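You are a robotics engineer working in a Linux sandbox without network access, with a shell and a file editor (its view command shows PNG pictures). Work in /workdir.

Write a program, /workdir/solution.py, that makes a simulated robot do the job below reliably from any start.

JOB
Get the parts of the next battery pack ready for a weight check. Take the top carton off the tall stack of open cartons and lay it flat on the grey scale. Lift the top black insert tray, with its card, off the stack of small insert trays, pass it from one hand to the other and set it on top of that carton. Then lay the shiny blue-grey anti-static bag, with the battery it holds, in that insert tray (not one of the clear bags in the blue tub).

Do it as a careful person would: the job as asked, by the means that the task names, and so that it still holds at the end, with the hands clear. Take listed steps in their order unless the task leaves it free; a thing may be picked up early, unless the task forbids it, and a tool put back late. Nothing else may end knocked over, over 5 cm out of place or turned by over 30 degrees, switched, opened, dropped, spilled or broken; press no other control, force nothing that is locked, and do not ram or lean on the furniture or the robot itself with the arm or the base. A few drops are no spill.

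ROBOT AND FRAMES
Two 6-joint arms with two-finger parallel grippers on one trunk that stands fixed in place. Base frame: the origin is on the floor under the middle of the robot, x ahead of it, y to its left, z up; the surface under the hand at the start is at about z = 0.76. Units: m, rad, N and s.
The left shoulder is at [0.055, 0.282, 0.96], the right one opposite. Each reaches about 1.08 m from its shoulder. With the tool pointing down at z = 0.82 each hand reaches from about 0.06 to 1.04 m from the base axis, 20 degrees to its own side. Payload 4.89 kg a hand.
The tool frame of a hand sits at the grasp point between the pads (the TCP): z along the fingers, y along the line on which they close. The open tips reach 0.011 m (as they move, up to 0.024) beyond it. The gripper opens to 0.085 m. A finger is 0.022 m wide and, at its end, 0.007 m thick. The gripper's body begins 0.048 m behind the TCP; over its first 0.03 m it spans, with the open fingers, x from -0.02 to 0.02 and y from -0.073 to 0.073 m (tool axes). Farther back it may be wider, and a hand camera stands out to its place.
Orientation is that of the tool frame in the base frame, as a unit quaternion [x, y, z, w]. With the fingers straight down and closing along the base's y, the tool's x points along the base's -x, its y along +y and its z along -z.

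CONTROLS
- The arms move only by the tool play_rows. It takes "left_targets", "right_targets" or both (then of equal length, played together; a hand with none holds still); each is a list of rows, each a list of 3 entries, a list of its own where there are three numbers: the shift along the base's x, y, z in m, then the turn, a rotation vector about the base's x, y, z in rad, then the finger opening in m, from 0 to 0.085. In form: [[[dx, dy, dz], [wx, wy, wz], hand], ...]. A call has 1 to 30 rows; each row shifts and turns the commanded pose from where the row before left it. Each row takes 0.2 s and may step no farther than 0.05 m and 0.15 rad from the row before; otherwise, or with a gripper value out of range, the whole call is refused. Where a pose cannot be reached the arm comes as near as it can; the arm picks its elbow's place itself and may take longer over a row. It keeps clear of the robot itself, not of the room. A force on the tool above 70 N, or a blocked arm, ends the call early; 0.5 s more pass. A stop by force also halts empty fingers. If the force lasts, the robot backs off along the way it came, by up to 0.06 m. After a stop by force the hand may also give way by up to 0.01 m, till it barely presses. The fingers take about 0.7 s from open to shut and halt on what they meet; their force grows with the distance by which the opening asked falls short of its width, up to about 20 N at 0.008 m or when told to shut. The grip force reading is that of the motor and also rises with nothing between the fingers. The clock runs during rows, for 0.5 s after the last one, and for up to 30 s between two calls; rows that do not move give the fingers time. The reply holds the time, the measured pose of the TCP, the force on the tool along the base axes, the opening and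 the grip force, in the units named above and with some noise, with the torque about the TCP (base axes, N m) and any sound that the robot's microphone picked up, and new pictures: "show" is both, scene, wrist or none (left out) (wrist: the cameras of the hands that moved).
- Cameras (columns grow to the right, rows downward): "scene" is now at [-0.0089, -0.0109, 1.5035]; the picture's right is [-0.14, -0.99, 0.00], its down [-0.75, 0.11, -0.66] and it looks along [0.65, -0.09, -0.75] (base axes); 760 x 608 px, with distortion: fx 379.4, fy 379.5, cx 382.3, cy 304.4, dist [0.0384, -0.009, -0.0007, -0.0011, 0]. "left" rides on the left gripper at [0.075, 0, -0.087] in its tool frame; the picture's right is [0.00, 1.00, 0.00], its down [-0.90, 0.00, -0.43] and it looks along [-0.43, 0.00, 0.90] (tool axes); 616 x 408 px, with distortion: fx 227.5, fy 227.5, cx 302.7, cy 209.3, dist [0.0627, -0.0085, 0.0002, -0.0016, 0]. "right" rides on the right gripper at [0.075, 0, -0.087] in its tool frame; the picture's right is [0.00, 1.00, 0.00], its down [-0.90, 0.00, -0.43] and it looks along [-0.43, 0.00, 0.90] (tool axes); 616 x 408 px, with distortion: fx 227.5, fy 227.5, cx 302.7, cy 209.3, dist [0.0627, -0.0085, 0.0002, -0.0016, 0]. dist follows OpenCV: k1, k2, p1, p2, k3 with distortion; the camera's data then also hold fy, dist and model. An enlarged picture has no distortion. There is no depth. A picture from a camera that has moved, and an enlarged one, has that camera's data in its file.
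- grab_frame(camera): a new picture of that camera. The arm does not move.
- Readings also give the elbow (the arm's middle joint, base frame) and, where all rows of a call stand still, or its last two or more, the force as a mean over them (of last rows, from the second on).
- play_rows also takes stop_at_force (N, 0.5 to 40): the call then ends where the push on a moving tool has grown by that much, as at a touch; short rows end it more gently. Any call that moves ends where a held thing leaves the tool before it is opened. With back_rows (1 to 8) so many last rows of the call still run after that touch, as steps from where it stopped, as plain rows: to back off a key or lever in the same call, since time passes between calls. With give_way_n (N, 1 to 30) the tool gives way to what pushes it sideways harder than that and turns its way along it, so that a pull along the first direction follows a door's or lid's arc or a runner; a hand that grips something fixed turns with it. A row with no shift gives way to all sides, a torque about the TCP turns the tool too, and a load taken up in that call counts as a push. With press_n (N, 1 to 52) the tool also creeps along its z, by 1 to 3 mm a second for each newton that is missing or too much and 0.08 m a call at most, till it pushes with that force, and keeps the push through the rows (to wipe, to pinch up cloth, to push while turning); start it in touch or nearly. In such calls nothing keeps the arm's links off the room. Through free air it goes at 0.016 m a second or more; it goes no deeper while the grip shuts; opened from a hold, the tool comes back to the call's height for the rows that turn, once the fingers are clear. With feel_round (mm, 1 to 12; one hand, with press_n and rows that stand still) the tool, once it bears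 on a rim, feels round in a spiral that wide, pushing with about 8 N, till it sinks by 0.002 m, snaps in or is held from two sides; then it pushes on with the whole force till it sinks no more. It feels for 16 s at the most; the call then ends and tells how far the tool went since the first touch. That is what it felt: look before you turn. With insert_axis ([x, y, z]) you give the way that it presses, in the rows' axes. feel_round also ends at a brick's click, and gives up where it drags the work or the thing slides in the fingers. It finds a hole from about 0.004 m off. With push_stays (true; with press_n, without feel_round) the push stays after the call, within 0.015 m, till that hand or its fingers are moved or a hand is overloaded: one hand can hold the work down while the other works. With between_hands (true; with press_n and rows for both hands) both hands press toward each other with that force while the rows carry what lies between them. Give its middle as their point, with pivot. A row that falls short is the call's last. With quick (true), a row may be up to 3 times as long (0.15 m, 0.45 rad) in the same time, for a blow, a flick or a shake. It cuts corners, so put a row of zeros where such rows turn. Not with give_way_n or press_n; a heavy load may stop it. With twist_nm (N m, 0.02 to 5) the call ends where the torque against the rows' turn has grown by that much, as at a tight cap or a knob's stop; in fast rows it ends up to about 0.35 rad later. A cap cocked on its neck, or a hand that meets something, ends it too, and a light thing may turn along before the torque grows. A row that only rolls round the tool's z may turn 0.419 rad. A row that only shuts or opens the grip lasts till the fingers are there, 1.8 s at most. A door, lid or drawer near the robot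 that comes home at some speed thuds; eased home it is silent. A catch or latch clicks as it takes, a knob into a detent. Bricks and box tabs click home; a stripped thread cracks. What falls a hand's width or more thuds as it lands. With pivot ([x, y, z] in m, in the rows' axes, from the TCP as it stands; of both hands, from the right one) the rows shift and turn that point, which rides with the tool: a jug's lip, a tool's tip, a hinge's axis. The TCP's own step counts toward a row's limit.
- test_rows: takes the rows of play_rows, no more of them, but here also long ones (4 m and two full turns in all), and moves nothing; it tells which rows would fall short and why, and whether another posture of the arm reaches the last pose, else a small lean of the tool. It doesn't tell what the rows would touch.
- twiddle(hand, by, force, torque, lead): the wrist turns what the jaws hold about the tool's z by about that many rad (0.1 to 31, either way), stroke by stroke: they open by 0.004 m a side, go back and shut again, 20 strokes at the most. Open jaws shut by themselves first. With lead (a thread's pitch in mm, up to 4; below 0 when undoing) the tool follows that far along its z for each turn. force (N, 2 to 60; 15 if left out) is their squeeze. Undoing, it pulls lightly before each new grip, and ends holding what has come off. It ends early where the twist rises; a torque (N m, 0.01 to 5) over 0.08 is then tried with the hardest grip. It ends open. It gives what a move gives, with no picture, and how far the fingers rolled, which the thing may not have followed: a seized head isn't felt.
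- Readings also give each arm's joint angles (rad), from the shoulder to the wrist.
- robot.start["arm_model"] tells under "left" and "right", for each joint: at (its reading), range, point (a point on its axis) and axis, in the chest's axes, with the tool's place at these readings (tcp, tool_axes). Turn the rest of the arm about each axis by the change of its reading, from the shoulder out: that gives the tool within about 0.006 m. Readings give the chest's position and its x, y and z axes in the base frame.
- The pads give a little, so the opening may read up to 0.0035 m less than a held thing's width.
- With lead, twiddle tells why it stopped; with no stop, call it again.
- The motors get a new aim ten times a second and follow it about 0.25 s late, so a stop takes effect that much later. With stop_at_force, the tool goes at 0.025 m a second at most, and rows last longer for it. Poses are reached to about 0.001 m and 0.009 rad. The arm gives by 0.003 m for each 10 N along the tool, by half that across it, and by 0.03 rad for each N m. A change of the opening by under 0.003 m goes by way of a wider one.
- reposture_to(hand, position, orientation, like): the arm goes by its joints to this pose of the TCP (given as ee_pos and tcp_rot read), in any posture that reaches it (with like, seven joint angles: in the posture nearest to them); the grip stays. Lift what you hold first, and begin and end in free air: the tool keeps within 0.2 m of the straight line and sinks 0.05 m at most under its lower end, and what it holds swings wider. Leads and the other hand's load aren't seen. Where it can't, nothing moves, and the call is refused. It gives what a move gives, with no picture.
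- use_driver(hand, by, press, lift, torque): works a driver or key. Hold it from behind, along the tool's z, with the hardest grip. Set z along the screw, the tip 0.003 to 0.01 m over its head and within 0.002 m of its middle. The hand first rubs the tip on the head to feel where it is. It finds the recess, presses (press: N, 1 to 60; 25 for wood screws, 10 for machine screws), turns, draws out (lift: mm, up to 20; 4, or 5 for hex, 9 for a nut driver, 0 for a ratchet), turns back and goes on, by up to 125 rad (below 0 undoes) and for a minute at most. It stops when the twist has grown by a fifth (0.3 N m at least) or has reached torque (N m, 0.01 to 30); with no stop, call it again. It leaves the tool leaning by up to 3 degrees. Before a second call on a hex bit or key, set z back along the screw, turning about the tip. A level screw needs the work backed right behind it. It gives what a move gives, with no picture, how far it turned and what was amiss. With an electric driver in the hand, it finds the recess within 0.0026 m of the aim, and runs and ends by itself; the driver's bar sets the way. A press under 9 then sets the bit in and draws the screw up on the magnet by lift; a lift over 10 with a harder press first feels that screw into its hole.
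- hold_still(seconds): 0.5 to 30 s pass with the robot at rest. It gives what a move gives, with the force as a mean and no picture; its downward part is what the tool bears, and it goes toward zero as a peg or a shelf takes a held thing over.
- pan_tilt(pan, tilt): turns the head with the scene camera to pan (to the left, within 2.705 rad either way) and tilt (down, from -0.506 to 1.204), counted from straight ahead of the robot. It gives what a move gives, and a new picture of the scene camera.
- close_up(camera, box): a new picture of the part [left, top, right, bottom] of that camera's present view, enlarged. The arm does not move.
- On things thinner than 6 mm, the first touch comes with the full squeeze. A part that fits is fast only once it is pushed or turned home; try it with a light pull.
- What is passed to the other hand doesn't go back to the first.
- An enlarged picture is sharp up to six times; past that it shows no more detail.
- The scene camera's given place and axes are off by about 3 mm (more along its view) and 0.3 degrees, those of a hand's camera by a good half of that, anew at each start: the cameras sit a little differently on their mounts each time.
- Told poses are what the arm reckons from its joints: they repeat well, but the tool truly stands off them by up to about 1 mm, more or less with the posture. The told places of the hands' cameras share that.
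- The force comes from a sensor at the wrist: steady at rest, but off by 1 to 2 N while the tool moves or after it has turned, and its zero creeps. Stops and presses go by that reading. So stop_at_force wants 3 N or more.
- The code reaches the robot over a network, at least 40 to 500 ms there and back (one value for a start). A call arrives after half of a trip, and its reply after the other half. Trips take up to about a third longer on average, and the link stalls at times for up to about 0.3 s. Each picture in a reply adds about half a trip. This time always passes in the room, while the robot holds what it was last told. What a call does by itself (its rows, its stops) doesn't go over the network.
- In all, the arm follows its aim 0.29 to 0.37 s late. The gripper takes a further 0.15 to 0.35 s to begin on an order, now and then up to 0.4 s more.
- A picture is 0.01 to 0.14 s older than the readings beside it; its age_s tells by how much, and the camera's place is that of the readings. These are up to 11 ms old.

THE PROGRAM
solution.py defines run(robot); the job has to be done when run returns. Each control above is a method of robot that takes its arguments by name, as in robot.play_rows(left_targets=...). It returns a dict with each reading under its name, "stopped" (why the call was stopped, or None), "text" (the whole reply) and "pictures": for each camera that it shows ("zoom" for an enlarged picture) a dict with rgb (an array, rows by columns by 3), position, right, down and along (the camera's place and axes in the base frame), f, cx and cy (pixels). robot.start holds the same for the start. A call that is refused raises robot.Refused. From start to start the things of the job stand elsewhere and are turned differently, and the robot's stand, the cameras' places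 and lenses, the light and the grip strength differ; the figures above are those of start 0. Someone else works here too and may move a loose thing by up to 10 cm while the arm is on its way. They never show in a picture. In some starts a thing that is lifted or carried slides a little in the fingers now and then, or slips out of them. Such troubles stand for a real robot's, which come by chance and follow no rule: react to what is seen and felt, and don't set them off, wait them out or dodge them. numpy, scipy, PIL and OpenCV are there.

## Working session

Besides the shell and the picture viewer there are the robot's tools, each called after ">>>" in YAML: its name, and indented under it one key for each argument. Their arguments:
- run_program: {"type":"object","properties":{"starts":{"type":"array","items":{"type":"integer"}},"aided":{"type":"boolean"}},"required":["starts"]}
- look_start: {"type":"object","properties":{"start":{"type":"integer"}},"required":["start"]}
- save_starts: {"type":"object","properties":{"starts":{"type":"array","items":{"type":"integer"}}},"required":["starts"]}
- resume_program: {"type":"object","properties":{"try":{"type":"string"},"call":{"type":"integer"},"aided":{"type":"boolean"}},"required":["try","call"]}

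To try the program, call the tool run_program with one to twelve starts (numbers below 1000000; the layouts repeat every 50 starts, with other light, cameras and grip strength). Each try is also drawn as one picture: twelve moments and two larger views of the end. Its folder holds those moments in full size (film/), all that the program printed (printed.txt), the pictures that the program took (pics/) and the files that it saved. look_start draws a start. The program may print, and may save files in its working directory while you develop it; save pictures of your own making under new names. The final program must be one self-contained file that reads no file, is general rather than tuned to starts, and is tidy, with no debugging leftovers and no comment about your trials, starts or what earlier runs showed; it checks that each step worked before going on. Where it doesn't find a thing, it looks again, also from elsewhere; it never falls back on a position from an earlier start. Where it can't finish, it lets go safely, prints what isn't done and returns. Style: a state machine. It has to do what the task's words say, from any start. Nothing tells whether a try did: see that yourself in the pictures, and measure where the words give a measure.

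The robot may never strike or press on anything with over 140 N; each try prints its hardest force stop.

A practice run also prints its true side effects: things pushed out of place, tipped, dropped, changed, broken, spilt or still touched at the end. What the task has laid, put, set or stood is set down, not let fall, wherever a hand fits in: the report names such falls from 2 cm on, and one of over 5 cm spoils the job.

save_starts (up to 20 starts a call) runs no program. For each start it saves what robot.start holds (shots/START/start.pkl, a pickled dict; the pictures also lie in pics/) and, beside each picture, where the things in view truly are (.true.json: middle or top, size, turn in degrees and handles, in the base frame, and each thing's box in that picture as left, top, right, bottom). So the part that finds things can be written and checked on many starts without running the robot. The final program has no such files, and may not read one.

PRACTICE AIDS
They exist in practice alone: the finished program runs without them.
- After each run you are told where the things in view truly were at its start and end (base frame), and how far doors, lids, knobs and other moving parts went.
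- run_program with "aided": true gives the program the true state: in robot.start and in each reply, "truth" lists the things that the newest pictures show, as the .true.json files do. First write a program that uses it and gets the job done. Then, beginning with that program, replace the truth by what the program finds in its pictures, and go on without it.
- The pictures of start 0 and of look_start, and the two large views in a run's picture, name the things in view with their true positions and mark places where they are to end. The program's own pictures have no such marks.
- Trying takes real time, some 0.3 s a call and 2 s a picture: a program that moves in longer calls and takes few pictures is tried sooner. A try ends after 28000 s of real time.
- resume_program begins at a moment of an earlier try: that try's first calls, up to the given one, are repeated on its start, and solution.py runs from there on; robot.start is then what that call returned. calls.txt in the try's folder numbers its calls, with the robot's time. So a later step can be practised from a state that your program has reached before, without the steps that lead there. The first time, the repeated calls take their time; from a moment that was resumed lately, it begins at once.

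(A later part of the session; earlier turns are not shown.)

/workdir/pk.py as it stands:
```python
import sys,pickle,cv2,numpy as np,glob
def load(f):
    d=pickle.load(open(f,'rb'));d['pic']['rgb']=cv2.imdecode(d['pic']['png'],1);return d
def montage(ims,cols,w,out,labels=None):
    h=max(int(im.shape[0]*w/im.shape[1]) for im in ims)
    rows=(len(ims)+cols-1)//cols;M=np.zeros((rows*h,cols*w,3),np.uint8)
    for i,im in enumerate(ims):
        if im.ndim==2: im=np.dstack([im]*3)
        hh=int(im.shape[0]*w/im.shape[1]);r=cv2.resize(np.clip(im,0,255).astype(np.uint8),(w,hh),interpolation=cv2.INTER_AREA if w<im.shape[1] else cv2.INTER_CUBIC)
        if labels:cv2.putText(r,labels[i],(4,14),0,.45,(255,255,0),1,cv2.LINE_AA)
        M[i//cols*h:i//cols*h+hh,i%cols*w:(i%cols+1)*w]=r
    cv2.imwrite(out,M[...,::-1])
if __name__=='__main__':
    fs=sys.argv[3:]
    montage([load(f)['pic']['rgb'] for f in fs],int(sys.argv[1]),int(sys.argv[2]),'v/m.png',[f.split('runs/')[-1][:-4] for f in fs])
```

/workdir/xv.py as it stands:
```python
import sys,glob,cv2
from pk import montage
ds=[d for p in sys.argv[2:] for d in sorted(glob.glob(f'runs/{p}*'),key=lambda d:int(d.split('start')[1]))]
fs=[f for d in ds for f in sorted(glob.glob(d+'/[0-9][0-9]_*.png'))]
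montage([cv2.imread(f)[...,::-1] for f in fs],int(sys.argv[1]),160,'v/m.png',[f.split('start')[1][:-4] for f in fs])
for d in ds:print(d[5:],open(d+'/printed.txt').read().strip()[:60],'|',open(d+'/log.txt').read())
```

>>> run_program:
  starts: [13,14,25,28,27,16,11,20,22,29,21,26]
  aided: true

```text
start 13: the program ran to its end; ended at 60 s after 24 calls; force stops 0; side effects: none; picture: runs/037_start13/film.png
truly, at the start (base frame, m): battery carton middle [0.76, 0.302, 0.954], turned -90.0 degrees; check scale middle [0.58, -0.235, 0.769], turned 176.0 degrees; insert tray middle [0.877, -0.107, 0.807], turned -94.0 degrees; front filled anti-static bag middle [0.716, 0.031, 0.764]; insert top [0.877, -0.105, 0.803], turned -94.0 degrees; battery carton middle [0.79, 0.325, 0.934], turned -88.0 degrees; battery carton middle [0.785, 0.309, 0.913], turned -90.0 degrees; battery carton middle [0.788, 0.32, 0.893], turned -97.0 degrees; battery carton middle [0.792, 0.324, 0.872], turned -101.0 degrees; tuck tongue middle [0.884, 0.302, 0.95], turned to 75.4 degrees (shut -20.0, open 90.0); battery carton middle [0.788, 0.33, 0.852], turned -105.0 degrees; tuck tongue middle [0.914, 0.329, 0.928], turned to 78.8 degrees (shut -20.0, open 90.0); battery carton middle [0.814, 0.337, 0.831], turned -106.0 degrees; dust flap middle [0.879, 0.252, 0.853], turned to 79.0 degrees (shut 0.0, open 150.0); battery carton middle [0.811, 0.339, 0.811], turned -105.0 degrees; battery carton middle [0.8, 0.334, 0.791], turned -104.0 degrees
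truly, at the end (base frame, m): battery carton middle [0.76, 0.302, 0.954], turned -90.0 degrees; check scale middle [0.58, -0.235, 0.769], turned 176.0 degrees; insert tray middle [0.877, -0.107, 0.807], turned -94.0 degrees; front filled anti-static bag middle [0.636, 0.185, 0.766]; insert top [0.877, -0.105, 0.803], turned -94.0 degrees
truly, parts that move: tuck tongue turns from -20 (shut) to 90 (open) degrees: 75.4 at the start, 75.4 to 75.4 on the way, 75.4 at the end; tuck tongue turns from -20 (shut) to 90 (open) degrees: 78.8 at the start, 78.8 to 78.8 on the way, 78.8 at the end; dust flap turns from 0 (shut) to 150 (open) degrees: 79 at the start, 79 to 79 on the way, 79 at the end; check scale tare button slides from 0 (shut) to 2 (open) mm: -0 at the start, -0 to -0 on the way, -0 at the end; tuck tongue turns from -20 (shut) to 90 (open) degrees: 75.4 at the start, 75.4 to 75.4 on the way, 75.4 at the end; dust flap turns from 0 (shut) to 150 (open) degrees: 79 at the start, 79 to 79 on the way, 79 at the end; dust flap turns from 0 (shut) to 150 (open) degrees: 75.8 at the start, 75.8 to 75.8 on the way, 75.8 at the end
0.007 0.05 0.026 0.003 None

start 14: the program ran to its end; ended at 76 s after 35 calls; force stops 0; side effects: none; picture: runs/037_start14/film.png
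truly, at the start (base frame, m): battery carton middle [0.81, 0.252, 0.954], turned -90.0 degrees; check scale middle [0.571, -0.236, 0.769], turned 49.0 degrees; insert tray middle [0.927, -0.157, 0.807], turned -94.0 degrees; front filled anti-static bag middle [0.766, -0.019, 0.764]; insert top [0.927, -0.155, 0.803], turned -94.0 degrees; battery carton middle [0.84, 0.275, 0.934], turned -88.0 degrees; battery carton middle [0.835, 0.259, 0.913], turned -90.0 degrees; battery carton middle [0.838, 0.27, 0.893], turned -97.0 degrees; battery carton middle [0.842, 0.274, 0.872], turned -101.0 degrees; battery carton middle [0.837, 0.28, 0.852], turned -105.0 degrees; tuck tongue middle [0.934, 0.252, 0.95], turned to 75.4 degrees (shut -20.0, open 90.0); check scale tare button middle [0.652, -0.238, 0.779], slid to -0.0 (shut 0.0, open 0.002); battery carton middle [0.864, 0.287, 0.831], turned -106.0 degrees; battery carton middle [0.861, 0.289, 0.811], turned -105.0 degrees; battery carton middle [0.85, 0.284, 0.791], turned -104.0 degrees; tuck tongue middle [0.964, 0.279, 0.928], turned to 78.8 degrees (shut -20.0, open 90.0)
truly, at the end (base frame, m): battery carton middle [0.81, 0.252, 0.954], turned -90.0 degrees; check scale middle [0.571, -0.236, 0.769], turned 49.0 degrees; insert tray middle [0.927, -0.157, 0.807], turned -94.0 degrees; front filled anti-static bag middle [0.682, 0.129, 0.765]; insert top [0.927, -0.155, 0.803], turned -94.0 degrees
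truly, parts that move: tuck tongue turns from -20 (shut) to 90 (open) degrees: 75.4 at the start, 75.4 to 75.4 on the way, 75.4 at the end; check scale tare button slides from 0 (shut) to 2 (open) mm: -0 at the start, -0 to -0 on the way, -0 at the end; tuck tongue turns from -20 (shut) to 90 (open) degrees: 78.8 at the start, 78.8 to 78.8 on the way, 78.8 at the end; tuck tongue turns from -20 (shut) to 90 (open) degrees: 75.4 at the start, 75.4 to 75.4 on the way, 75.4 at the end; tuck tongue turns from -20 (shut) to 90 (open) degrees: 69.8 at the start, 69.8 to 69.8 on the way, 69.8 at the end
0.007 0.05 0.026 0.003 (0, 0, 0)

start 25: the program ran to its end; ended at 80 s after 34 calls; force stops 0; side effects: none; picture: runs/037_start25/film.png
truly, at the start (base frame, m): battery carton middle [0.76, 0.202, 0.954], turned -90.0 degrees; check scale middle [0.464, -0.22, 0.769], turned 139.0 degrees; insert tray middle [0.877, -0.207, 0.807], turned -94.0 degrees; front filled anti-static bag middle [0.716, -0.069, 0.764]; insert top [0.877, -0.205, 0.803], turned -94.0 degrees; check scale tare button middle [0.466, -0.139, 0.779], slid to -0.0 (shut 0.0, open 0.002); battery carton middle [0.79, 0.225, 0.934], turned -88.0 degrees; battery carton middle [0.785, 0.209, 0.913], turned -90.0 degrees
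truly, at the end (base frame, m): battery carton middle [0.755, 0.21, 0.954], turned -95.0 degrees; check scale middle [0.464, -0.22, 0.769], turned 139.0 degrees; insert tray middle [0.877, -0.207, 0.807], turned -94.0 degrees; front filled anti-static bag middle [0.65, 0.082, 0.766]
truly, parts that move: check scale tare button slides from 0 (shut) to 2 (open) mm: -0 at the start, -0 to -0 on the way, -0 at the end; dust flap turns from 0 (shut) to 150 (open) degrees: 79 at the start, 79 to 79 on the way, 79 at the end; tuck tongue turns from -20 (shut) to 90 (open) degrees: 75.4 at the start, 73.7 to 75.4 on the way, 75.4 at the end
0.007 0.05 0.026 0.003 (-0.02, 0.015, 0)

start 28: the program ran to its end; ended at 58 s after 24 calls; force stops 0; side effects: none; picture: runs/037_start28/film.png
truly, at the start (base frame, m): battery carton middle [0.76, 0.252, 0.954], turned -90.0 degrees; check scale middle [0.512, -0.237, 0.769], turned -21.0 degrees; insert tray middle [0.877, -0.157, 0.807], turned -94.0 degrees; front filled anti-static bag middle [0.716, -0.019, 0.764]; insert top [0.877, -0.155, 0.803], turned -94.0 degrees; check scale tare button middle [0.538, -0.314, 0.779], slid to -0.0 (shut 0.0, open 0.002); phone battery middle [0.762, -0.439, 0.821], turned 142.0 degrees; phone battery middle [0.79, -0.42, 0.825], turned -134.0 degrees; short battery middle [0.799, -0.404, 0.821], turned -126.0 degrees; phone battery middle [0.763, -0.44, 0.816], turned 145.0 degrees; phone battery middle [0.763, -0.441, 0.812], turned 146.0 degrees; short battery middle [0.801, -0.405, 0.816], turned -126.0 degrees; phone battery middle [0.76, -0.443, 0.807], turned 150.0 degrees; adhesive strip middle [0.741, -0.192, 0.762], its own corners [[0.714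, -0.176, 0.762], [0.712, -0.206, 0.762], [0.768, -0.208, 0.762], [0.769, -0.178, 0.762]], 100% lying open; short battery middle [0.795, -0.403, 0.807], turned -120.0 degrees; short battery middle [0.803, -0.406, 0.812], turned -125.0 degrees
truly, at the end (base frame, m): battery carton middle [0.76, 0.252, 0.954], turned -90.0 degrees; check scale middle [0.512, -0.237, 0.769], turned -21.0 degrees; insert tray middle [0.877, -0.157, 0.807], turned -94.0 degrees; front filled anti-static bag middle [0.623, 0.132, 0.766]
truly, parts that move: check scale tare button slides from 0 (shut) to 2 (open) mm: -0 at the start, -0 to -0 on the way, -0 at the end; dust flap turns from 0 (shut) to 150 (open) degrees: 79 at the start, 77.2 to 79 on the way, 79 at the end; dust flap turns from 0 (shut) to 150 (open) degrees: 79 at the start, 79 to 79 on the way, 79 at the end; dust flap turns from 0 (shut) to 150 (open) degrees: 75.8 at the start, 75.8 to 75.8 on the way, 75.8 at the end; dust flap turns from 0 (shut) to 150 (open) degrees: 77.2 at the start, 77.2 to 77.2 on the way, 77.2 at the end; carton lid turns from 0 (shut) to 175 (open) degrees: 81.9 at the start, 81.9 to 81.9 on the way, 81.9 at the end
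0.007 0.05 0.026 0.003 None

start 27: the program ran to its end; ended at 76 s after 35 calls; force stops 0; side effects: none; picture: runs/037_start27/film.png
truly, at the start (base frame, m): battery carton middle [0.76, 0.302, 0.954], turned -90.0 degrees; check scale middle [0.483, -0.132, 0.769], turned -15.0 degrees; insert tray middle [0.877, -0.107, 0.807], turned -94.0 degrees; front filled anti-static bag middle [0.716, 0.031, 0.764]; insert top [0.877, -0.105, 0.803], turned -94.0 degrees; check scale tare button middle [0.517, -0.206, 0.779], slid to -0.0 (shut 0.0, open 0.002); battery carton middle [0.79, 0.325, 0.934], turned -88.0 degrees; battery carton middle [0.785, 0.309, 0.913], turned -90.0 degrees; battery carton middle [0.788, 0.321, 0.893], turned -97.0 degrees; battery carton middle [0.792, 0.325, 0.872], turned -101.0 degrees
truly, at the end (base frame, m): battery carton middle [0.76, 0.302, 0.954], turned -90.0 degrees; check scale middle [0.483, -0.132, 0.769], turned -15.0 degrees; insert tray middle [0.877, -0.107, 0.807], turned -94.0 degrees; front filled anti-static bag middle [0.63, 0.195, 0.765]
truly, parts that move: check scale tare button slides from 0 (shut) to 2 (open) mm: -0 at the start, -0 to -0 on the way, -0 at the end; dust flap turns from 0 (shut) to 150 (open) degrees: 79 at the start, 79 to 79 on the way, 79 at the end; dust flap turns from 0 (shut) to 150 (open) degrees: 79 at the start, 79 to 79 on the way, 79 at the end; dust flap turns from 0 (shut) to 150 (open) degrees: 79.5 at the start, 79.5 to 79.5 on the way, 79.5 at the end; dust flap turns from 0 (shut) to 150 (open) degrees: 90.6 at the start, 90.6 to 90.6 on the way, 90.6 at the end
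0.007 0.05 0.026 0.003 (0, 0, 0)

start 16: the program ran to its end; ended at 86 s after 34 calls; force stops 0; side effects: none; picture: runs/037_start16/film.png
truly, at the start (base frame, m): battery carton middle [0.76, 0.252, 0.954], turned -90.0 degrees; check scale middle [0.493, -0.317, 0.769], turned 1.0 degrees; insert tray middle [0.877, -0.157, 0.807], turned -94.0 degrees; front filled anti-static bag middle [0.716, -0.019, 0.764]; insert top [0.877, -0.155, 0.803], turned -94.0 degrees; battery carton middle [0.79, 0.275, 0.934], turned -88.0 degrees
truly, at the end (base frame, m): battery carton middle [0.755, 0.261, 0.954], turned -95.0 degrees; check scale middle [0.493, -0.317, 0.769], turned 1.0 degrees; insert tray middle [0.877, -0.157, 0.807], turned -94.0 degrees; front filled anti-static bag middle [0.653, 0.137, 0.766]
truly, parts that move: dust flap turns from 0 (shut) to 150 (open) degrees: 79 at the start, 79 to 79 on the way, 79 at the end; dust flap turns from 0 (shut) to 150 (open) degrees: 79 at the start, 79 to 79 on the way, 79 at the end; dust flap turns from 0 (shut) to 150 (open) degrees: 84.4 at the start, 84.4 to 84.4 on the way, 84.4 at the end; tuck tongue turns from -20 (shut) to 90 (open) degrees: 75.4 at the start, 75.4 to 75.4 on the way, 75.4 at the end; dust flap turns from 0 (shut) to 150 (open) degrees: 95 at the start, 95 to 95 on the way, 95 at the end
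0.007 0.05 0.026 0.003 (-0.02, 0.015, 0)

start 11: the program ran to its end; ended at 62 s after 24 calls; force stops 0; side effects: none; picture: runs/037_start11/film.png
truly, at the start (base frame, m): battery carton middle [0.76, 0.252, 0.954], turned -90.0 degrees; check scale middle [0.399, -0.069, 0.769], turned -136.0 degrees; insert tray middle [0.877, -0.157, 0.807], turned -94.0 degrees; front filled anti-static bag middle [0.716, -0.019, 0.764]; insert top [0.877, -0.155, 0.803], turned -94.0 degrees; battery carton middle [0.79, 0.275, 0.934], turned -88.0 degrees; battery carton middle [0.785, 0.259, 0.913], turned -90.0 degrees; battery carton middle [0.788, 0.271, 0.893], turned -97.0 degrees; battery carton middle [0.792, 0.275, 0.872], turned -101.0 degrees
truly, at the end (base frame, m): battery carton middle [0.76, 0.252, 0.954], turned -90.0 degrees; check scale middle [0.399, -0.069, 0.769], turned -136.0 degrees; insert tray middle [0.877, -0.157, 0.807], turned -94.0 degrees; front filled anti-static bag middle [0.634, 0.141, 0.766]; insert top [0.877, -0.155, 0.803], turned -94.0 degrees
truly, parts that move: tuck tongue turns from -20 (shut) to 90 (open) degrees: 75.4 at the start, 75.4 to 75.4 on the way, 75.4 at the end; tuck tongue turns from -20 (shut) to 90 (open) degrees: 78.8 at the start, 78.8 to 78.8 on the way, 78.8 at the end; tuck tongue turns from -20 (shut) to 90 (open) degrees: 75.4 at the start, 75.4 to 75.4 on the way, 75.4 at the end; check scale tare button slides from 0 (shut) to 2 (open) mm: -0 at the start, -0 to -0 on the way, -0 at the end
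0.007 0.05 0.026 0.003 None

start 20: the program ran to its end; ended at 85 s after 35 calls; force stops 0; side effects: none; picture: runs/037_start20/film.png
truly, at the start (base frame, m): battery carton middle [0.81, 0.302, 0.954], turned -90.0 degrees; check scale middle [0.636, -0.35, 0.769], turned 90.0 degrees; insert tray middle [0.927, -0.107, 0.807], turned -94.0 degrees; front filled anti-static bag middle [0.766, 0.031, 0.764]; insert top [0.927, -0.105, 0.803], turned -94.0 degrees; battery carton middle [0.84, 0.325, 0.934], turned -88.0 degrees; battery carton middle [0.835, 0.309, 0.913], turned -90.0 degrees; battery carton middle [0.838, 0.321, 0.893], turned -97.0 degrees
truly, at the end (base frame, m): battery carton middle [0.81, 0.302, 0.954], turned -90.0 degrees; check scale middle [0.636, -0.35, 0.769], turned 90.0 degrees; insert tray middle [0.927, -0.107, 0.807], turned -94.0 degrees; front filled anti-static bag middle [0.681, 0.173, 0.765]
truly, parts that move: check scale tare button slides from 0 (shut) to 2 (open) mm: -0 at the start, -0 to -0 on the way, -0 at the end; tuck tongue turns from -20 (shut) to 90 (open) degrees: 75.4 at the start, 75.4 to 75.4 on the way, 75.4 at the end
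0.007 0.05 0.026 0.003 (0, 0, 0)

start 22: the program ran to its end; ended at 81 s after 35 calls; force stops 0; side effects: none; picture: runs/037_start22/film.png
truly, at the start (base frame, m): battery carton middle [0.81, 0.302, 0.954], turned -90.0 degrees; check scale middle [0.401, -0.025, 0.769], turned -7.0 degrees; insert tray middle [0.927, -0.107, 0.807], turned -94.0 degrees; front filled anti-static bag middle [0.766, 0.031, 0.764]; insert top [0.927, -0.105, 0.803], turned -94.0 degrees; battery carton middle [0.84, 0.325, 0.934], turned -88.0 degrees; check scale tare button middle [0.445, -0.093, 0.779], slid to -0.0 (shut 0.0, open 0.002); battery carton middle [0.835, 0.309, 0.913], turned -90.0 degrees
truly, at the end (base frame, m): battery carton middle [0.807, 0.31, 0.954], turned -94.0 degrees; check scale middle [0.401, -0.025, 0.769], turned -7.0 degrees; insert tray middle [0.927, -0.107, 0.807], turned -94.0 degrees; front filled anti-static bag middle [0.7, 0.179, 0.766]
truly, parts that move: check scale tare button slides from 0 (shut) to 2 (open) mm: -0 at the start, -0 to -0 on the way, -0 at the end; tuck tongue turns from -20 (shut) to 90 (open) degrees: 75.4 at the start, 75.4 to 75.4 on the way, 75.4 at the end
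0.007 0.05 0.026 0.003 (-0.02, 0.015, 0)

start 29: the program ran to its end; ended at 58 s after 24 calls; force stops 0; side effects: none; picture: runs/037_start29/film.png
truly, at the start (base frame, m): battery carton middle [0.76, 0.252, 0.954], turned -90.0 degrees; check scale middle [0.541, -0.329, 0.769], turned 5.0 degrees; insert tray middle [0.877, -0.157, 0.807], turned -94.0 degrees; front filled anti-static bag middle [0.716, -0.019, 0.764]; insert top [0.877, -0.155, 0.803], turned -94.0 degrees; check scale tare button middle [0.598, -0.386, 0.779], slid to -0.0 (shut 0.0, open 0.002); battery carton middle [0.79, 0.275, 0.934], turned -88.0 degrees
truly, at the end (base frame, m): battery carton middle [0.76, 0.252, 0.954], turned -90.0 degrees; check scale middle [0.541, -0.329, 0.769], turned 5.0 degrees; insert tray middle [0.877, -0.157, 0.807], turned -94.0 degrees; front filled anti-static bag middle [0.632, 0.142, 0.766]
truly, parts that move: check scale tare button slides from 0 (shut) to 2 (open) mm: -0 at the start, -0 to -0 on the way, -0 at the end; dust flap turns from 0 (shut) to 150 (open) degrees: 79 at the start, 79 to 79 on the way, 79 at the end; dust flap turns from 0 (shut) to 150 (open) degrees: 79.5 at the start, 79.5 to 79.5 on the way, 79.5 at the end; dust flap turns from 0 (shut) to 150 (open) degrees: 90.6 at the start, 90.6 to 90.6 on the way, 90.6 at the end
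0.007 0.05 0.026 0.003 None

start 21: the program ran to its end; ended at 86 s after 35 calls; force stops 0; side effects: none; picture: runs/037_start21/film.png
truly, at the start (base frame, m): battery carton middle [0.76, 0.202, 0.954], turned -90.0 degrees; check scale middle [0.383, -0.404, 0.769], turned 105.0 degrees; insert tray middle [0.877, -0.207, 0.807], turned -94.0 degrees; front filled anti-static bag middle [0.716, -0.069, 0.764]; insert top [0.877, -0.205, 0.803], turned -94.0 degrees; check scale tare button middle [0.429, -0.338, 0.779], slid to -0.0 (shut 0.0, open 0.002); adhesive strip middle [0.741, -0.242, 0.762], its own corners [[0.713, -0.226, 0.762], [0.712, -0.256, 0.762], [0.768, -0.258, 0.762], [0.769, -0.228, 0.762]], 100% lying open; insert tray middle [0.753, -0.215, 0.767], turned -98.0 degrees; phone battery middle [0.762, -0.489, 0.821], turned 142.0 degrees; phone battery middle [0.79, -0.47, 0.825], turned -134.0 degrees; warranty card middle [0.756, -0.208, 0.763], its own corners [[0.783, -0.168, 0.763], [0.72, -0.176, 0.763], [0.73, -0.248, 0.763], [0.793, -0.239, 0.763]], 100% lying open; short battery middle [0.798, -0.454, 0.821], turned -126.0 degrees; phone battery middle [0.763, -0.49, 0.816], turned 145.0 degrees; short battery middle [0.801, -0.455, 0.816], turned -126.0 degrees; phone battery middle [0.763, -0.491, 0.812], turned 146.0 degrees; short battery middle [0.795, -0.453, 0.807], turned -120.0 degrees
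truly, at the end (base frame, m): battery carton middle [0.76, 0.202, 0.954], turned -90.0 degrees; check scale middle [0.383, -0.404, 0.769], turned 105.0 degrees; insert tray middle [0.877, -0.207, 0.807], turned -94.0 degrees; front filled anti-static bag middle [0.631, 0.093, 0.765]
truly, parts that move: check scale tare button slides from 0 (shut) to 2 (open) mm: -0 at the start, -0 to -0 on the way, -0 at the end; dust flap turns from 0 (shut) to 150 (open) degrees: 79 at the start, 79 to 79 on the way, 79 at the end; dust flap turns from 0 (shut) to 150 (open) degrees: 75.8 at the start, 75.8 to 75.8 on the way, 75.8 at the end; dust flap turns from 0 (shut) to 150 (open) degrees: 79.5 at the start, 79.5 to 79.5 on the way, 79.5 at the end; dust flap turns from 0 (shut) to 150 (open) degrees: 79 at the start, 79 to 79 on the way, 79 at the end
0.007 0.05 0.026 0.003 (0, 0, 0)

start 26: the program ran to its end; ended at 74 s after 34 calls; force stops 0; side effects: none; picture: runs/037_start26/film.png
truly, at the start (base frame, m): battery carton middle [0.81, 0.252, 0.954], turned -90.0 degrees; check scale middle [0.427, -0.383, 0.769], turned -38.0 degrees; insert tray middle [0.927, -0.157, 0.807], turned -94.0 degrees; front filled anti-static bag middle [0.766, -0.019, 0.764]; insert top [0.927, -0.155, 0.803], turned -94.0 degrees; phone battery middle [0.812, -0.439, 0.821], turned 142.0 degrees; phone battery middle [0.84, -0.42, 0.825], turned -134.0 degrees; short battery middle [0.849, -0.404, 0.821], turned -126.0 degrees; phone battery middle [0.813, -0.44, 0.816], turned 145.0 degrees; adhesive strip middle [0.791, -0.192, 0.762], its own corners [[0.764, -0.176, 0.762], [0.762, -0.206, 0.762], [0.818, -0.208, 0.762], [0.819, -0.178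, 0.762]], 100% lying open; phone battery middle [0.813, -0.441, 0.812], turned 146.0 degrees; short battery middle [0.851, -0.405, 0.816], turned -126.0 degrees; phone battery middle [0.81, -0.443, 0.807], turned 150.0 degrees; short battery middle [0.845, -0.403, 0.807], turned -120.0 degrees; short battery middle [0.853, -0.406, 0.812], turned -125.0 degrees; insert tray middle [0.803, -0.165, 0.767], turned -98.0 degrees
truly, at the end (base frame, m): battery carton middle [0.807, 0.261, 0.954], turned -95.0 degrees; check scale middle [0.427, -0.383, 0.769], turned -38.0 degrees; insert tray middle [0.927, -0.157, 0.807], turned -94.0 degrees; front filled anti-static bag middle [0.699, 0.128, 0.766]
truly, parts that move: dust flap turns from 0 (shut) to 150 (open) degrees: 79 at the start, 79 to 79 on the way, 79 at the end; dust flap turns from 0 (shut) to 150 (open) degrees: 75.8 at the start, 75.8 to 75.8 on the way, 75.8 at the end; dust flap turns from 0 (shut) to 150 (open) degrees: 79 at the start, 77.2 to 79 on the way, 79 at the end; dust flap turns from 0 (shut) to 150 (open) degrees: 77.2 at the start, 77.2 to 77.2 on the way, 77.2 at the end; carton lid turns from 0 (shut) to 175 (open) degrees: 81.9 at the start, 81.9 to 81.9 on the way, 81.9 at the end; dust flap turns from 0 (shut) to 150 (open) degrees: 79.5 at the start, 79.5 to 79.5 on the way, 79.5 at the end; dust flap turns from 0 (shut) to 150 (open) degrees: 77.2 at the start, 77.2 to 77.2 on the way, 77.2 at the end
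0.007 0.05 0.026 0.003 (-0.02, 0.015, 0)
```

```bash
cd /workdir && python3 xv.py 8 037
```

```text
037_start11 0.007 0.05 0.026 0.003 None | F 4.9 w 0.0027 F 1.4 w 0.0016 mid [-51.   0.] y -36.0 40.0 top 0.78 
037_start13 0.007 0.05 0.026 0.003 None | F 5.3 w 0.0033 F 1.7 w 0.0017 mid [-50.   5.] y -30.0 49.0 top 0.783 
037_start14 0.007 0.05 0.026 0.003 (0, 0, 0) | F 5.4 w 0.0016 F 2.3 w 0.0016 mid [-48.  14.] y -23.0 61.0 top 0.779 press [0.6, -1.0, 4.5] 
037_start16 0.007 0.05 0.026 0.003 (-0.02, 0.015, 0) | F 4.6 w 0.0016 F 1.3 w 0.0016 mid [-51.  -6.] y -45.0 31.0 top 0.781 press [-3.1, 0.6, 3.2] 
037_start20 0.007 0.05 0.026 0.003 (0, 0, 0) | F 6.5 w 0.002 F 1.9 w 0.0015 mid [-47.  21.] y -19.0 68.0 top 0.779 press [-0.4, -0.6, 3.5] 
037_start21 0.007 0.05 0.026 0.003 (0, 0, 0) | F 6.1 w 0.0016 F 1.8 w 0.0016 mid [-49.  -4.] y -43.0 33.0 top 0.781 press [-0.2, -1.0, 3.8] 
037_start22 0.007 0.05 0.026 0.003 (-0.02, 0.015, 0) | F 5.7 w 0.0019 F 2.6 w 0.0015 mid [-49.   0.] y -38.0 36.0 top 0.781 press [-2.3, 1.5, 4.3] 
037_start25 0.007 0.05 0.026 0.003 (-0.02, 0.015, 0) | F 4.6 w 0.0011 F 1.4 w 0.0011 mid [-48.  -3.] y -44.0 31.0 top 0.783 press [-2.0, 1.8, 3.4] 
037_start26 0.007 0.05 0.026 0.003 (-0.02, 0.015, 0) | F 5.9 w 0.0012 F 0.8 w 0.0012 mid [-47.  -2.] y -46.0 31.0 top 0.779 press [-3.4, 2.2, 5.4] 
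037_start27 0.007 0.05 0.026 0.003 (0, 0, 0) | F 4.5 w 0.0015 F 2.0 w 0.0015 mid [-48.  -5.] y -47.0 28.0 top 0.777 press [-0.9, -0.6, 5.3] 
037_start28 0.007 0.05 0.026 0.003 None | F 5.4 w 0.0016 F 2.1 w 0.0016 mid [-42.   8.] y -37.0 41.0 top 0.779 
037_start29 0.007 0.05 0.026 0.003 None | F 6.2 w 0.0023 F 2.2 w 0.0016 mid [-49.  -4.] y -43.0 32.0 top 0.781 
```

View /workdir/v/m.png

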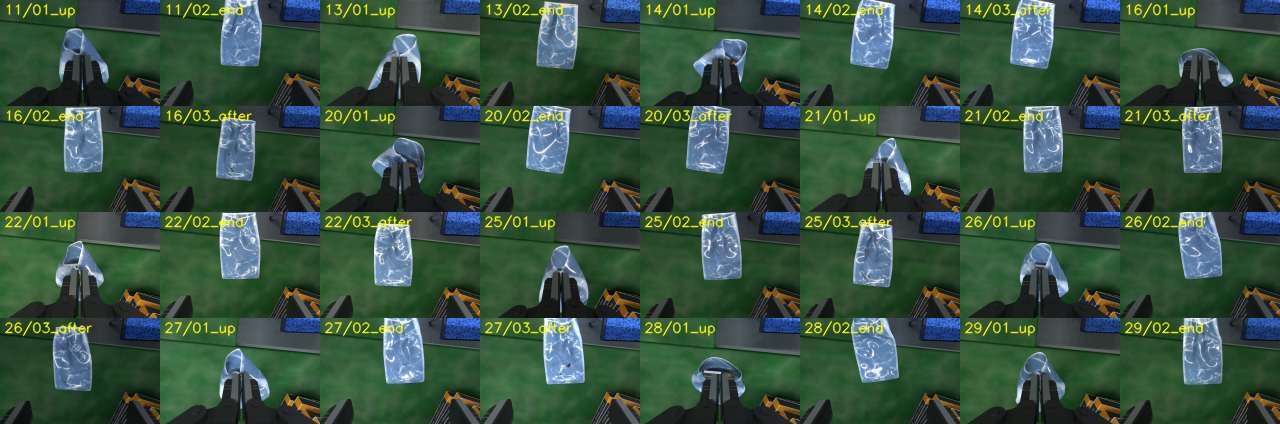

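```bash
cd /workdir && cat mk.sh && wc -l src/* && cat src/a_head.py src/b_arm.py
```

```text
#!/bin/sh
cd /workdir/src && cat a_head.py b_arm.py c_eye.py d_plan.py e_job.py "$@" > ../solution.py && cd .. && python3 -c "import solution" && wc -l solution.py
   139 src/a_head.py
   216 src/b_arm.py
   320 src/c_eye.py
   226 src/d_plan.py
   546 src/e_job.py
    27 src/mis.py
     2 src/p.py
   134 src/proto.py
     9 src/res.py
    74 src/spy.py
    29 src/x1.py
    54 src/x2.py
    58 src/x3.py
    14 src/x4.py
    31 src/x5.py
    33 src/x6.py
     6 src/x7.py
    31 src/x8.py
  1949 total
"""Gets the parts of a battery pack ready for a weight check.

The left hand takes the top carton by its overhanging end and lays it on the
scale. The right hand pinches the rim of the top insert tray and passes it to
the left hand, which sets it on the carton. The bag is then pinched at its mouth,
away from the battery, and laid in that tray. Every state checks its own result
and names the state that follows.
"""
from collections import Counter
from dataclasses import dataclass
from itertools import product

import cv2
import numpy as np
from scipy.spatial.transform import Rotation

HANDS = ("left", "right")
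UP = np.array([0.0, 0.0, 1.0])
BENCH = 0.76
WIDE = 0.085

# Length, width and height of the things (m).
CARTON = (0.198, 0.109, 0.0204)
FLAP = (0.036, 0.109)
SCALE = (0.160, 0.170, 0.018)
TRAY = (0.187, 0.100, 0.0135)
CARD = (0.072, 0.064)
BAG = (0.125, 0.075, 0.004)

TARE_BUTTON = np.array([0.052, -0.062, 0.0])   # in the scale's frame
TRAY_RIM = 0.0455                              # from the tray's middle to that of a long rim
TRAY_DEPTH = 0.011                             # from the rim down to the tray's floor
HAND_CAMERA = np.array([0.075, 0.0, -0.087])   # in the tool's frame


# ------------------------------------------------------------------ geometry

def wrap(angle):
    return (angle + np.pi) % (2 * np.pi) - np.pi


def unit(vector):
    return np.asarray(vector, float) / np.linalg.norm(vector)


def heading(angle):
    return np.array([np.cos(angle), np.sin(angle), 0.0])


def turn(rotvec):
    return Rotation.from_rotvec(rotvec).as_matrix()


class Pose:
    """A place and three axes. A thing's pose is the middle of its top face, x along its length."""

    def __init__(self, p, R=None):
        self.p = np.array(p, float)
        self.R = np.eye(3) if R is None else np.array(R, float)

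    @staticmethod
    def flat(x, y, z, yaw):
        return Pose([x, y, z], turn(yaw * UP))

    @property
    def yaw(self):
        return float(np.arctan2(self.R[1, 0], self.R[0, 0]))

    @property
    def tilt(self):
        return float(np.arccos(np.clip(self.R[2, 2], -1, 1)))

    def at(self, local):
        return np.asarray(local, float) @ self.R.T + self.p

    def local(self, points):
        return (np.asarray(points, float) - self.p) @ self.R

    def shifted(self, by):
        return Pose(self.p + by, self.R)

    def at_height(self, z):
        return Pose([self.p[0], self.p[1], z], self.R)

    def levelled(self):
        return Pose.flat(*self.p, self.yaw)

    def turned(self, rotvec, about=None):
        about = self.p if about is None else about
        R = turn(rotvec)
        return Pose(about + R @ (self.p - about), R @ self.R)

    def both_ways(self, toward):
        """The pose and its half turn, first the one whose x points more toward the given direction."""
        return sorted((self, self.turned(np.pi * self.R[:, 2])), key=lambda pose: -pose.R[:, 0] @ toward)

    def inverse(self):
        return Pose(-self.p @ self.R, self.R.T)

    def __mul__(self, other):
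        return Pose(self.at(other.p), self.R @ other.R)

    def step_to(self, other):
        return other.p - self.p, Rotation.from_matrix(other.R @ self.R.T).as_rotvec()

    def apart(self, other):
        return float(np.linalg.norm((self.p - other.p)[:2]))


def tool(p, fingers, closing):
    """The tool's pose with its fingers and its line of closing along the given directions."""
    z = unit(fingers)
    y = unit(closing - z * (closing @ z))
    return Pose(p, np.column_stack([np.cross(y, z), y, z]))


def tip_reach(opening):
    """How far the fingertips stand beyond the TCP."""
    return float(np.interp(opening, [0.0, 0.02, 0.04, 0.06, 0.075, WIDE],
                           [0.0245, 0.0244, 0.0228, 0.0193, 0.0149, 0.0113]))


def box_distance(points, length, width, radius=0.0):
    """Signed distance of points from a rounded rectangle about the origin."""
    d = np.abs(np.asarray(points)[..., :2]) - [length / 2 - radius, width / 2 - radius]
    return np.linalg.norm(np.maximum(d, 0), axis=-1) + np.minimum(d.max(axis=-1), 0) - radius


def footprint(size, spacing=0.02):
    """Points spread over a thing's top face, in its own frame."""
    xs, ys = np.meshgrid(*(np.linspace(-s / 2, s / 2, int(s / spacing) + 2) for s in size[:2]))
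    return np.column_stack([xs.ravel(), ys.ravel(), np.zeros(xs.size)])


def between(start, goal, count):
    shift, rotvec = start.step_to(goal)
    return [Pose(start.p + s * shift, turn(s * rotvec) @ start.R) for s in np.linspace(0, 1, count + 1)[1:]]


# ---------------------------------------------------------------------- arms

class Setback(Exception):
    """A step did not work and has to be tried anew."""


class Arm:
    """Inverse kinematics of one arm, with the lengths taken from the robot's own model."""

    def __init__(self, hand, model, chest):
        points, axis = np.array(model["point"]), np.array(model["axis"][1])
        links = np.diff(points[[0, 3, 4, 5, 6]], axis=0)
        sideways = links @ axis
        self.side = 1 if hand == "left" else -1
        self.homeward = np.array([-0.6, 0.8 * self.side, 0.0])
        self.parking = tool([0.5, 0.42 * self.side, 1.47], [1, 0.25 * self.side, -0.6],
                            heading(np.pi / 2 + 0.25 * self.side))
        self.in_front = tool([0.48, 0.15 * self.side, 1.1], [0.6, -0.4 * self.side, -0.6], -self.side * UP)
        self.base = chest + points[0]
        self.offset = sideways.sum()
        self.upper, self.fore = np.linalg.norm(links - np.outer(sideways, axis), axis=1)[:2]
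        self.wrist = float(abs(links[3] @ model["axis"][5]))
        self.tool = float(abs((np.array(model["tcp"]) - points[5]) @ model["axis"][6]))
        self.limits = np.array(model["range"])

    def outward(self, point):
        d = point - self.base
        return heading(np.arctan2(d[1], d[0]))

    def solve(self, pose, flip=1, spare=0.008):
        """Joint angles and the places of the wrist's two ends, or None out of reach.

        With flip -1 the wrist is turned over, which keeps it above a hand that points outward.
        """
        z = pose.R[:, 2]
        centre = pose.p - self.tool * z
        w = centre - self.base
        if np.hypot(w[0], w[1]) < abs(self.offset) + 0.03:
            return None
        radial = np.sqrt(w[0] ** 2 + w[1] ** 2 - self.offset ** 2)
        pan = np.arctan2(w[1], w[0]) - np.arctan2(self.offset, radial)
        out, across = heading(pan), heading(pan + np.pi / 2)
        pitch = np.arctan2(-flip * z @ out, -flip * z[2])
        link = np.cos(pitch) * out - np.sin(pitch) * UP
        r, v = radial - self.wrist * np.cos(pitch), w[2] + self.wrist * np.sin(pitch)
        if not 0.15 < np.hypot(r, v) < self.upper + self.fore - spare:
            return None
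        elbow = np.arccos((r * r + v * v - self.upper ** 2 - self.fore ** 2) / (2 * self.upper * self.fore))
        lift = np.arctan2(r, v) - np.arctan2(self.fore * np.sin(elbow), self.upper + self.fore * np.cos(elbow))
        joints = np.array([
            -self.side * pan, lift, 0.0, elbow, wrap(lift + elbow - pitch - 1.8) + 1.8,
            np.arctan2(flip * np.hypot(z @ out, z[2]), -self.side * z @ across),
            -self.side * np.arctan2(np.cross(-link, pose.R[:, 0]) @ z, -link @ pose.R[:, 0])])
        room = np.delete(np.minimum(joints - self.limits[:, 0], self.limits[:, 1] - joints), 2)
        if room.min() < 0.06:
            return None
        return joints, np.array([centre, centre - self.wrist * link - self.offset * across])

    def follows(self, poses, flip=1, spare=0.008):
        """Whether the arm goes through the poses in one posture."""
        before = None
        for pose in poses[:1] + [q for a, b in zip(poses, poses[1:]) for q in between(a, b, 10)]:
            solved = self.solve(pose, flip, spare)
            if solved is None or (before is not None and np.abs(solved[0] - before).max() > 1.2):
                return False
            before = solved[0]
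        return True


class Body:
    """Moves the hands to poses and keeps track of what they were last told."""

    def __init__(self, robot):
        self.robot = robot
        self.reading = robot.start
        chest = np.array(robot.start["chest position"])
        self.arm = {h: Arm(h, robot.start["arm_model"][h], chest) for h in HANDS}
        self.pose = {h: self.measured(h) for h in HANDS}
        self.opening = {h: float(np.clip(self.width(h), 0, WIDE)) for h in HANDS}

    def measured(self, hand):
        return Pose(self.reading[hand + "_ee_pos"], Rotation.from_quat(self.reading[hand + "_tcp_rot"]).as_matrix())

    def width(self, hand):
        return self.reading[hand + "_grip_width"]

    def flip(self, hand):
        return 1 if self.reading[hand + "_joint angles"][5] > 0 else -1

    def rest(self):
        """Lets the arms settle, and takes note if a hand isn't where it was sent."""
        self.reading = self.robot.hold_still(seconds=0.5)
        for hand in HANDS:
            if self.astray(hand, 0.0025, 0.025):
                self.pose[hand] = self.measured(hand)

    def astray(self, hand, distance, angle):
        shift, rotvec = self.pose[hand].step_to(self.measured(hand))
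        return np.linalg.norm(shift) > distance or np.linalg.norm(rotvec) > angle

    def play(self, hand, steps, **options):
        """Plays (pose, opening) steps, one a row; gives the reason for a stop, if there was one."""
        for first in range(0, len(steps), 30):
            rows = []
            for pose, opening in steps[first:first + 30]:
                shift, rotvec = self.pose[hand].step_to(pose)
                rows.append([shift.tolist(), rotvec.tolist(), float(opening)])
                self.pose[hand], self.opening[hand] = pose, opening
            self.reading = self.robot.play_rows(**{hand + "_targets": rows}, **options)
            stopped = self.reading["stopped"]
            if not stopped and self.astray(hand, 0.015, 0.1):
                stopped = "the hand fell short of its pose"
            if stopped:
                self.rest()
                self.pose = {h: self.measured(h) for h in HANDS}
                return stopped
        return None

    def sweep(self, hand, poses, opening=None):
        """Goes through the poses, one a row."""
        opening = self.opening[hand] if opening is None else opening
        stopped = self.play(hand, [(pose, opening) for pose in poses])
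        if stopped:
            raise Setback(stopped)

    def move(self, hand, *goals, opening=None, step=0.04, wait=0):
        """Goes through the goals on straight lines, easing in and out of each."""
        poses, start = [], self.pose[hand]
        for goal in goals:
            shift, rotvec = start.step_to(goal)
            size = max(np.linalg.norm(shift) / step, np.linalg.norm(rotvec) / min(0.14, 5 * step))
            if size > 1e-3:
                count = int(np.ceil(size)) + (2 if size > 1 else 0)
                speeds = np.minimum(1.0, np.minimum(np.arange(1, count + 1), np.arange(count, 0, -1)) / 3)
                for s in np.cumsum(speeds) / speeds.sum():
                    poses.append(Pose(start.p + s * shift, turn(s * rotvec) @ start.R))
            start = goal
        self.sweep(hand, poses + [start] * wait, opening)

    def can_go(self, hand, *goals):
        """Whether the robot reckons that the hand gets through the goals without meeting its body."""
        steps = [a.step_to(b) for a, b in zip((self.pose[hand],) + goals, goals)]
        rows = [[shift.tolist(), rotvec.tolist(), self.opening[hand]] for shift, rotvec in steps]
        return "fall short" not in self.robot.test_rows(**{hand + "_targets": rows})["text"]

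    def grip(self, hand, opening):
        """Opens or shuts the fingers; gives their width once they are at rest."""
        for _ in range(4):
            before = self.width(hand)
            self.play(hand, [(self.pose[hand], opening)] * 3)
            if min(abs(self.width(hand) - before), abs(self.width(hand) - opening)) < 0.0006:
                break
        return self.width(hand)

    def feel(self, hand, goal):
        """Creeps to the goal, or till the hand touches something; tells whether it did."""
        count = max(4, int(np.linalg.norm(goal.p - self.pose[hand].p) / 0.0012))
        steps = [(pose, self.opening[hand]) for pose in between(self.pose[hand], goal, count)]
        return self.play(hand, steps, stop_at_force=3) is not None

    def let_go(self, hand):
        """Opens the fingers a little and draws them back."""
        self.grip(hand, min(WIDE, self.width(hand) + 0.016))
        self.move(hand, self.pose[hand] * Pose([0, 0, -0.045]), step=0.012)

    def travel(self, hand, goal, flip=1, opening=None, clear=0.97):
        """Takes an empty hand to the goal by way of a clear height, in the given posture."""
        arm, start = self.arm[hand], self.pose[hand]
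        if arm.solve(goal, flip) is None:
            raise Setback("a pose is out of the %s hand's reach" % hand)
        way = [self.raised(hand, start, clear, self.flip(hand)), self.raised(hand, goal, clear, flip), goal]
        rolled_back = between(way[0], way[1], 2)[0] * Pose.flat(0, 0, 0, np.pi)
        for poses in (way, [way[0], rolled_back, *way[1:]]):
            if flip == self.flip(hand) and arm.follows(poses, flip, spare=0.002):
                self.move(hand, *poses, opening=opening, step=0.045)
                return
        self.move(hand, way[0], opening=opening)
        for shift in ([0, 0, 0], [-0.04, 0.03, 0.04], [-0.08, -0.04, 0.08], [-0.12, 0.08, 0.14], [0.0, -0.1, 0.14]):
            if self.reposture(hand, way[1].shifted(np.multiply(shift, [1, arm.side, 1])), flip):
                self.move(hand, way[1], goal, opening=opening, wait=1)
                return
        raise Setback("the %s arm found no way to change its posture" % hand)

    def reposture(self, hand, goal, flip):
        """Goes by the joints to the goal; tells whether the hand got there."""
        solved = self.arm[hand].solve(goal, flip)
        if solved is None:
            return False
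        try:
            self.robot.reposture_to(hand=hand, position=goal.p.tolist(), like=solved[0].tolist(),
                                    orientation=Rotation.from_matrix(goal.R).as_quat().tolist())
        except self.robot.Refused:
            return False
        self.rest()
        self.pose[hand] = self.measured(hand)
        return self.pose[hand].apart(goal) < 0.02

    def raised(self, hand, pose, height, flip):
        """The pose lifted to the height, or as near to it as the arm reaches."""
        for z in np.arange(height, pose.p[2], -0.02):
            if self.arm[hand].solve(pose.at_height(z), flip) is not None:
                return pose.at_height(z)
        return pose

    def parked(self, hand):
        return np.linalg.norm(self.pose[hand].p - self.arm[hand].parking.p) < 0.02

    def park(self, hand):
        """Takes a hand up on its own side, out of the head's view of the bench."""
        arm = self.arm[hand]
        if self.flip(hand) < 0:
            self.move(hand, self.raised(hand, self.pose[hand], 0.91, -1), arm.in_front)
        if not self.parked(hand):
            self.travel(hand, arm.parking, opening=WIDE)
```

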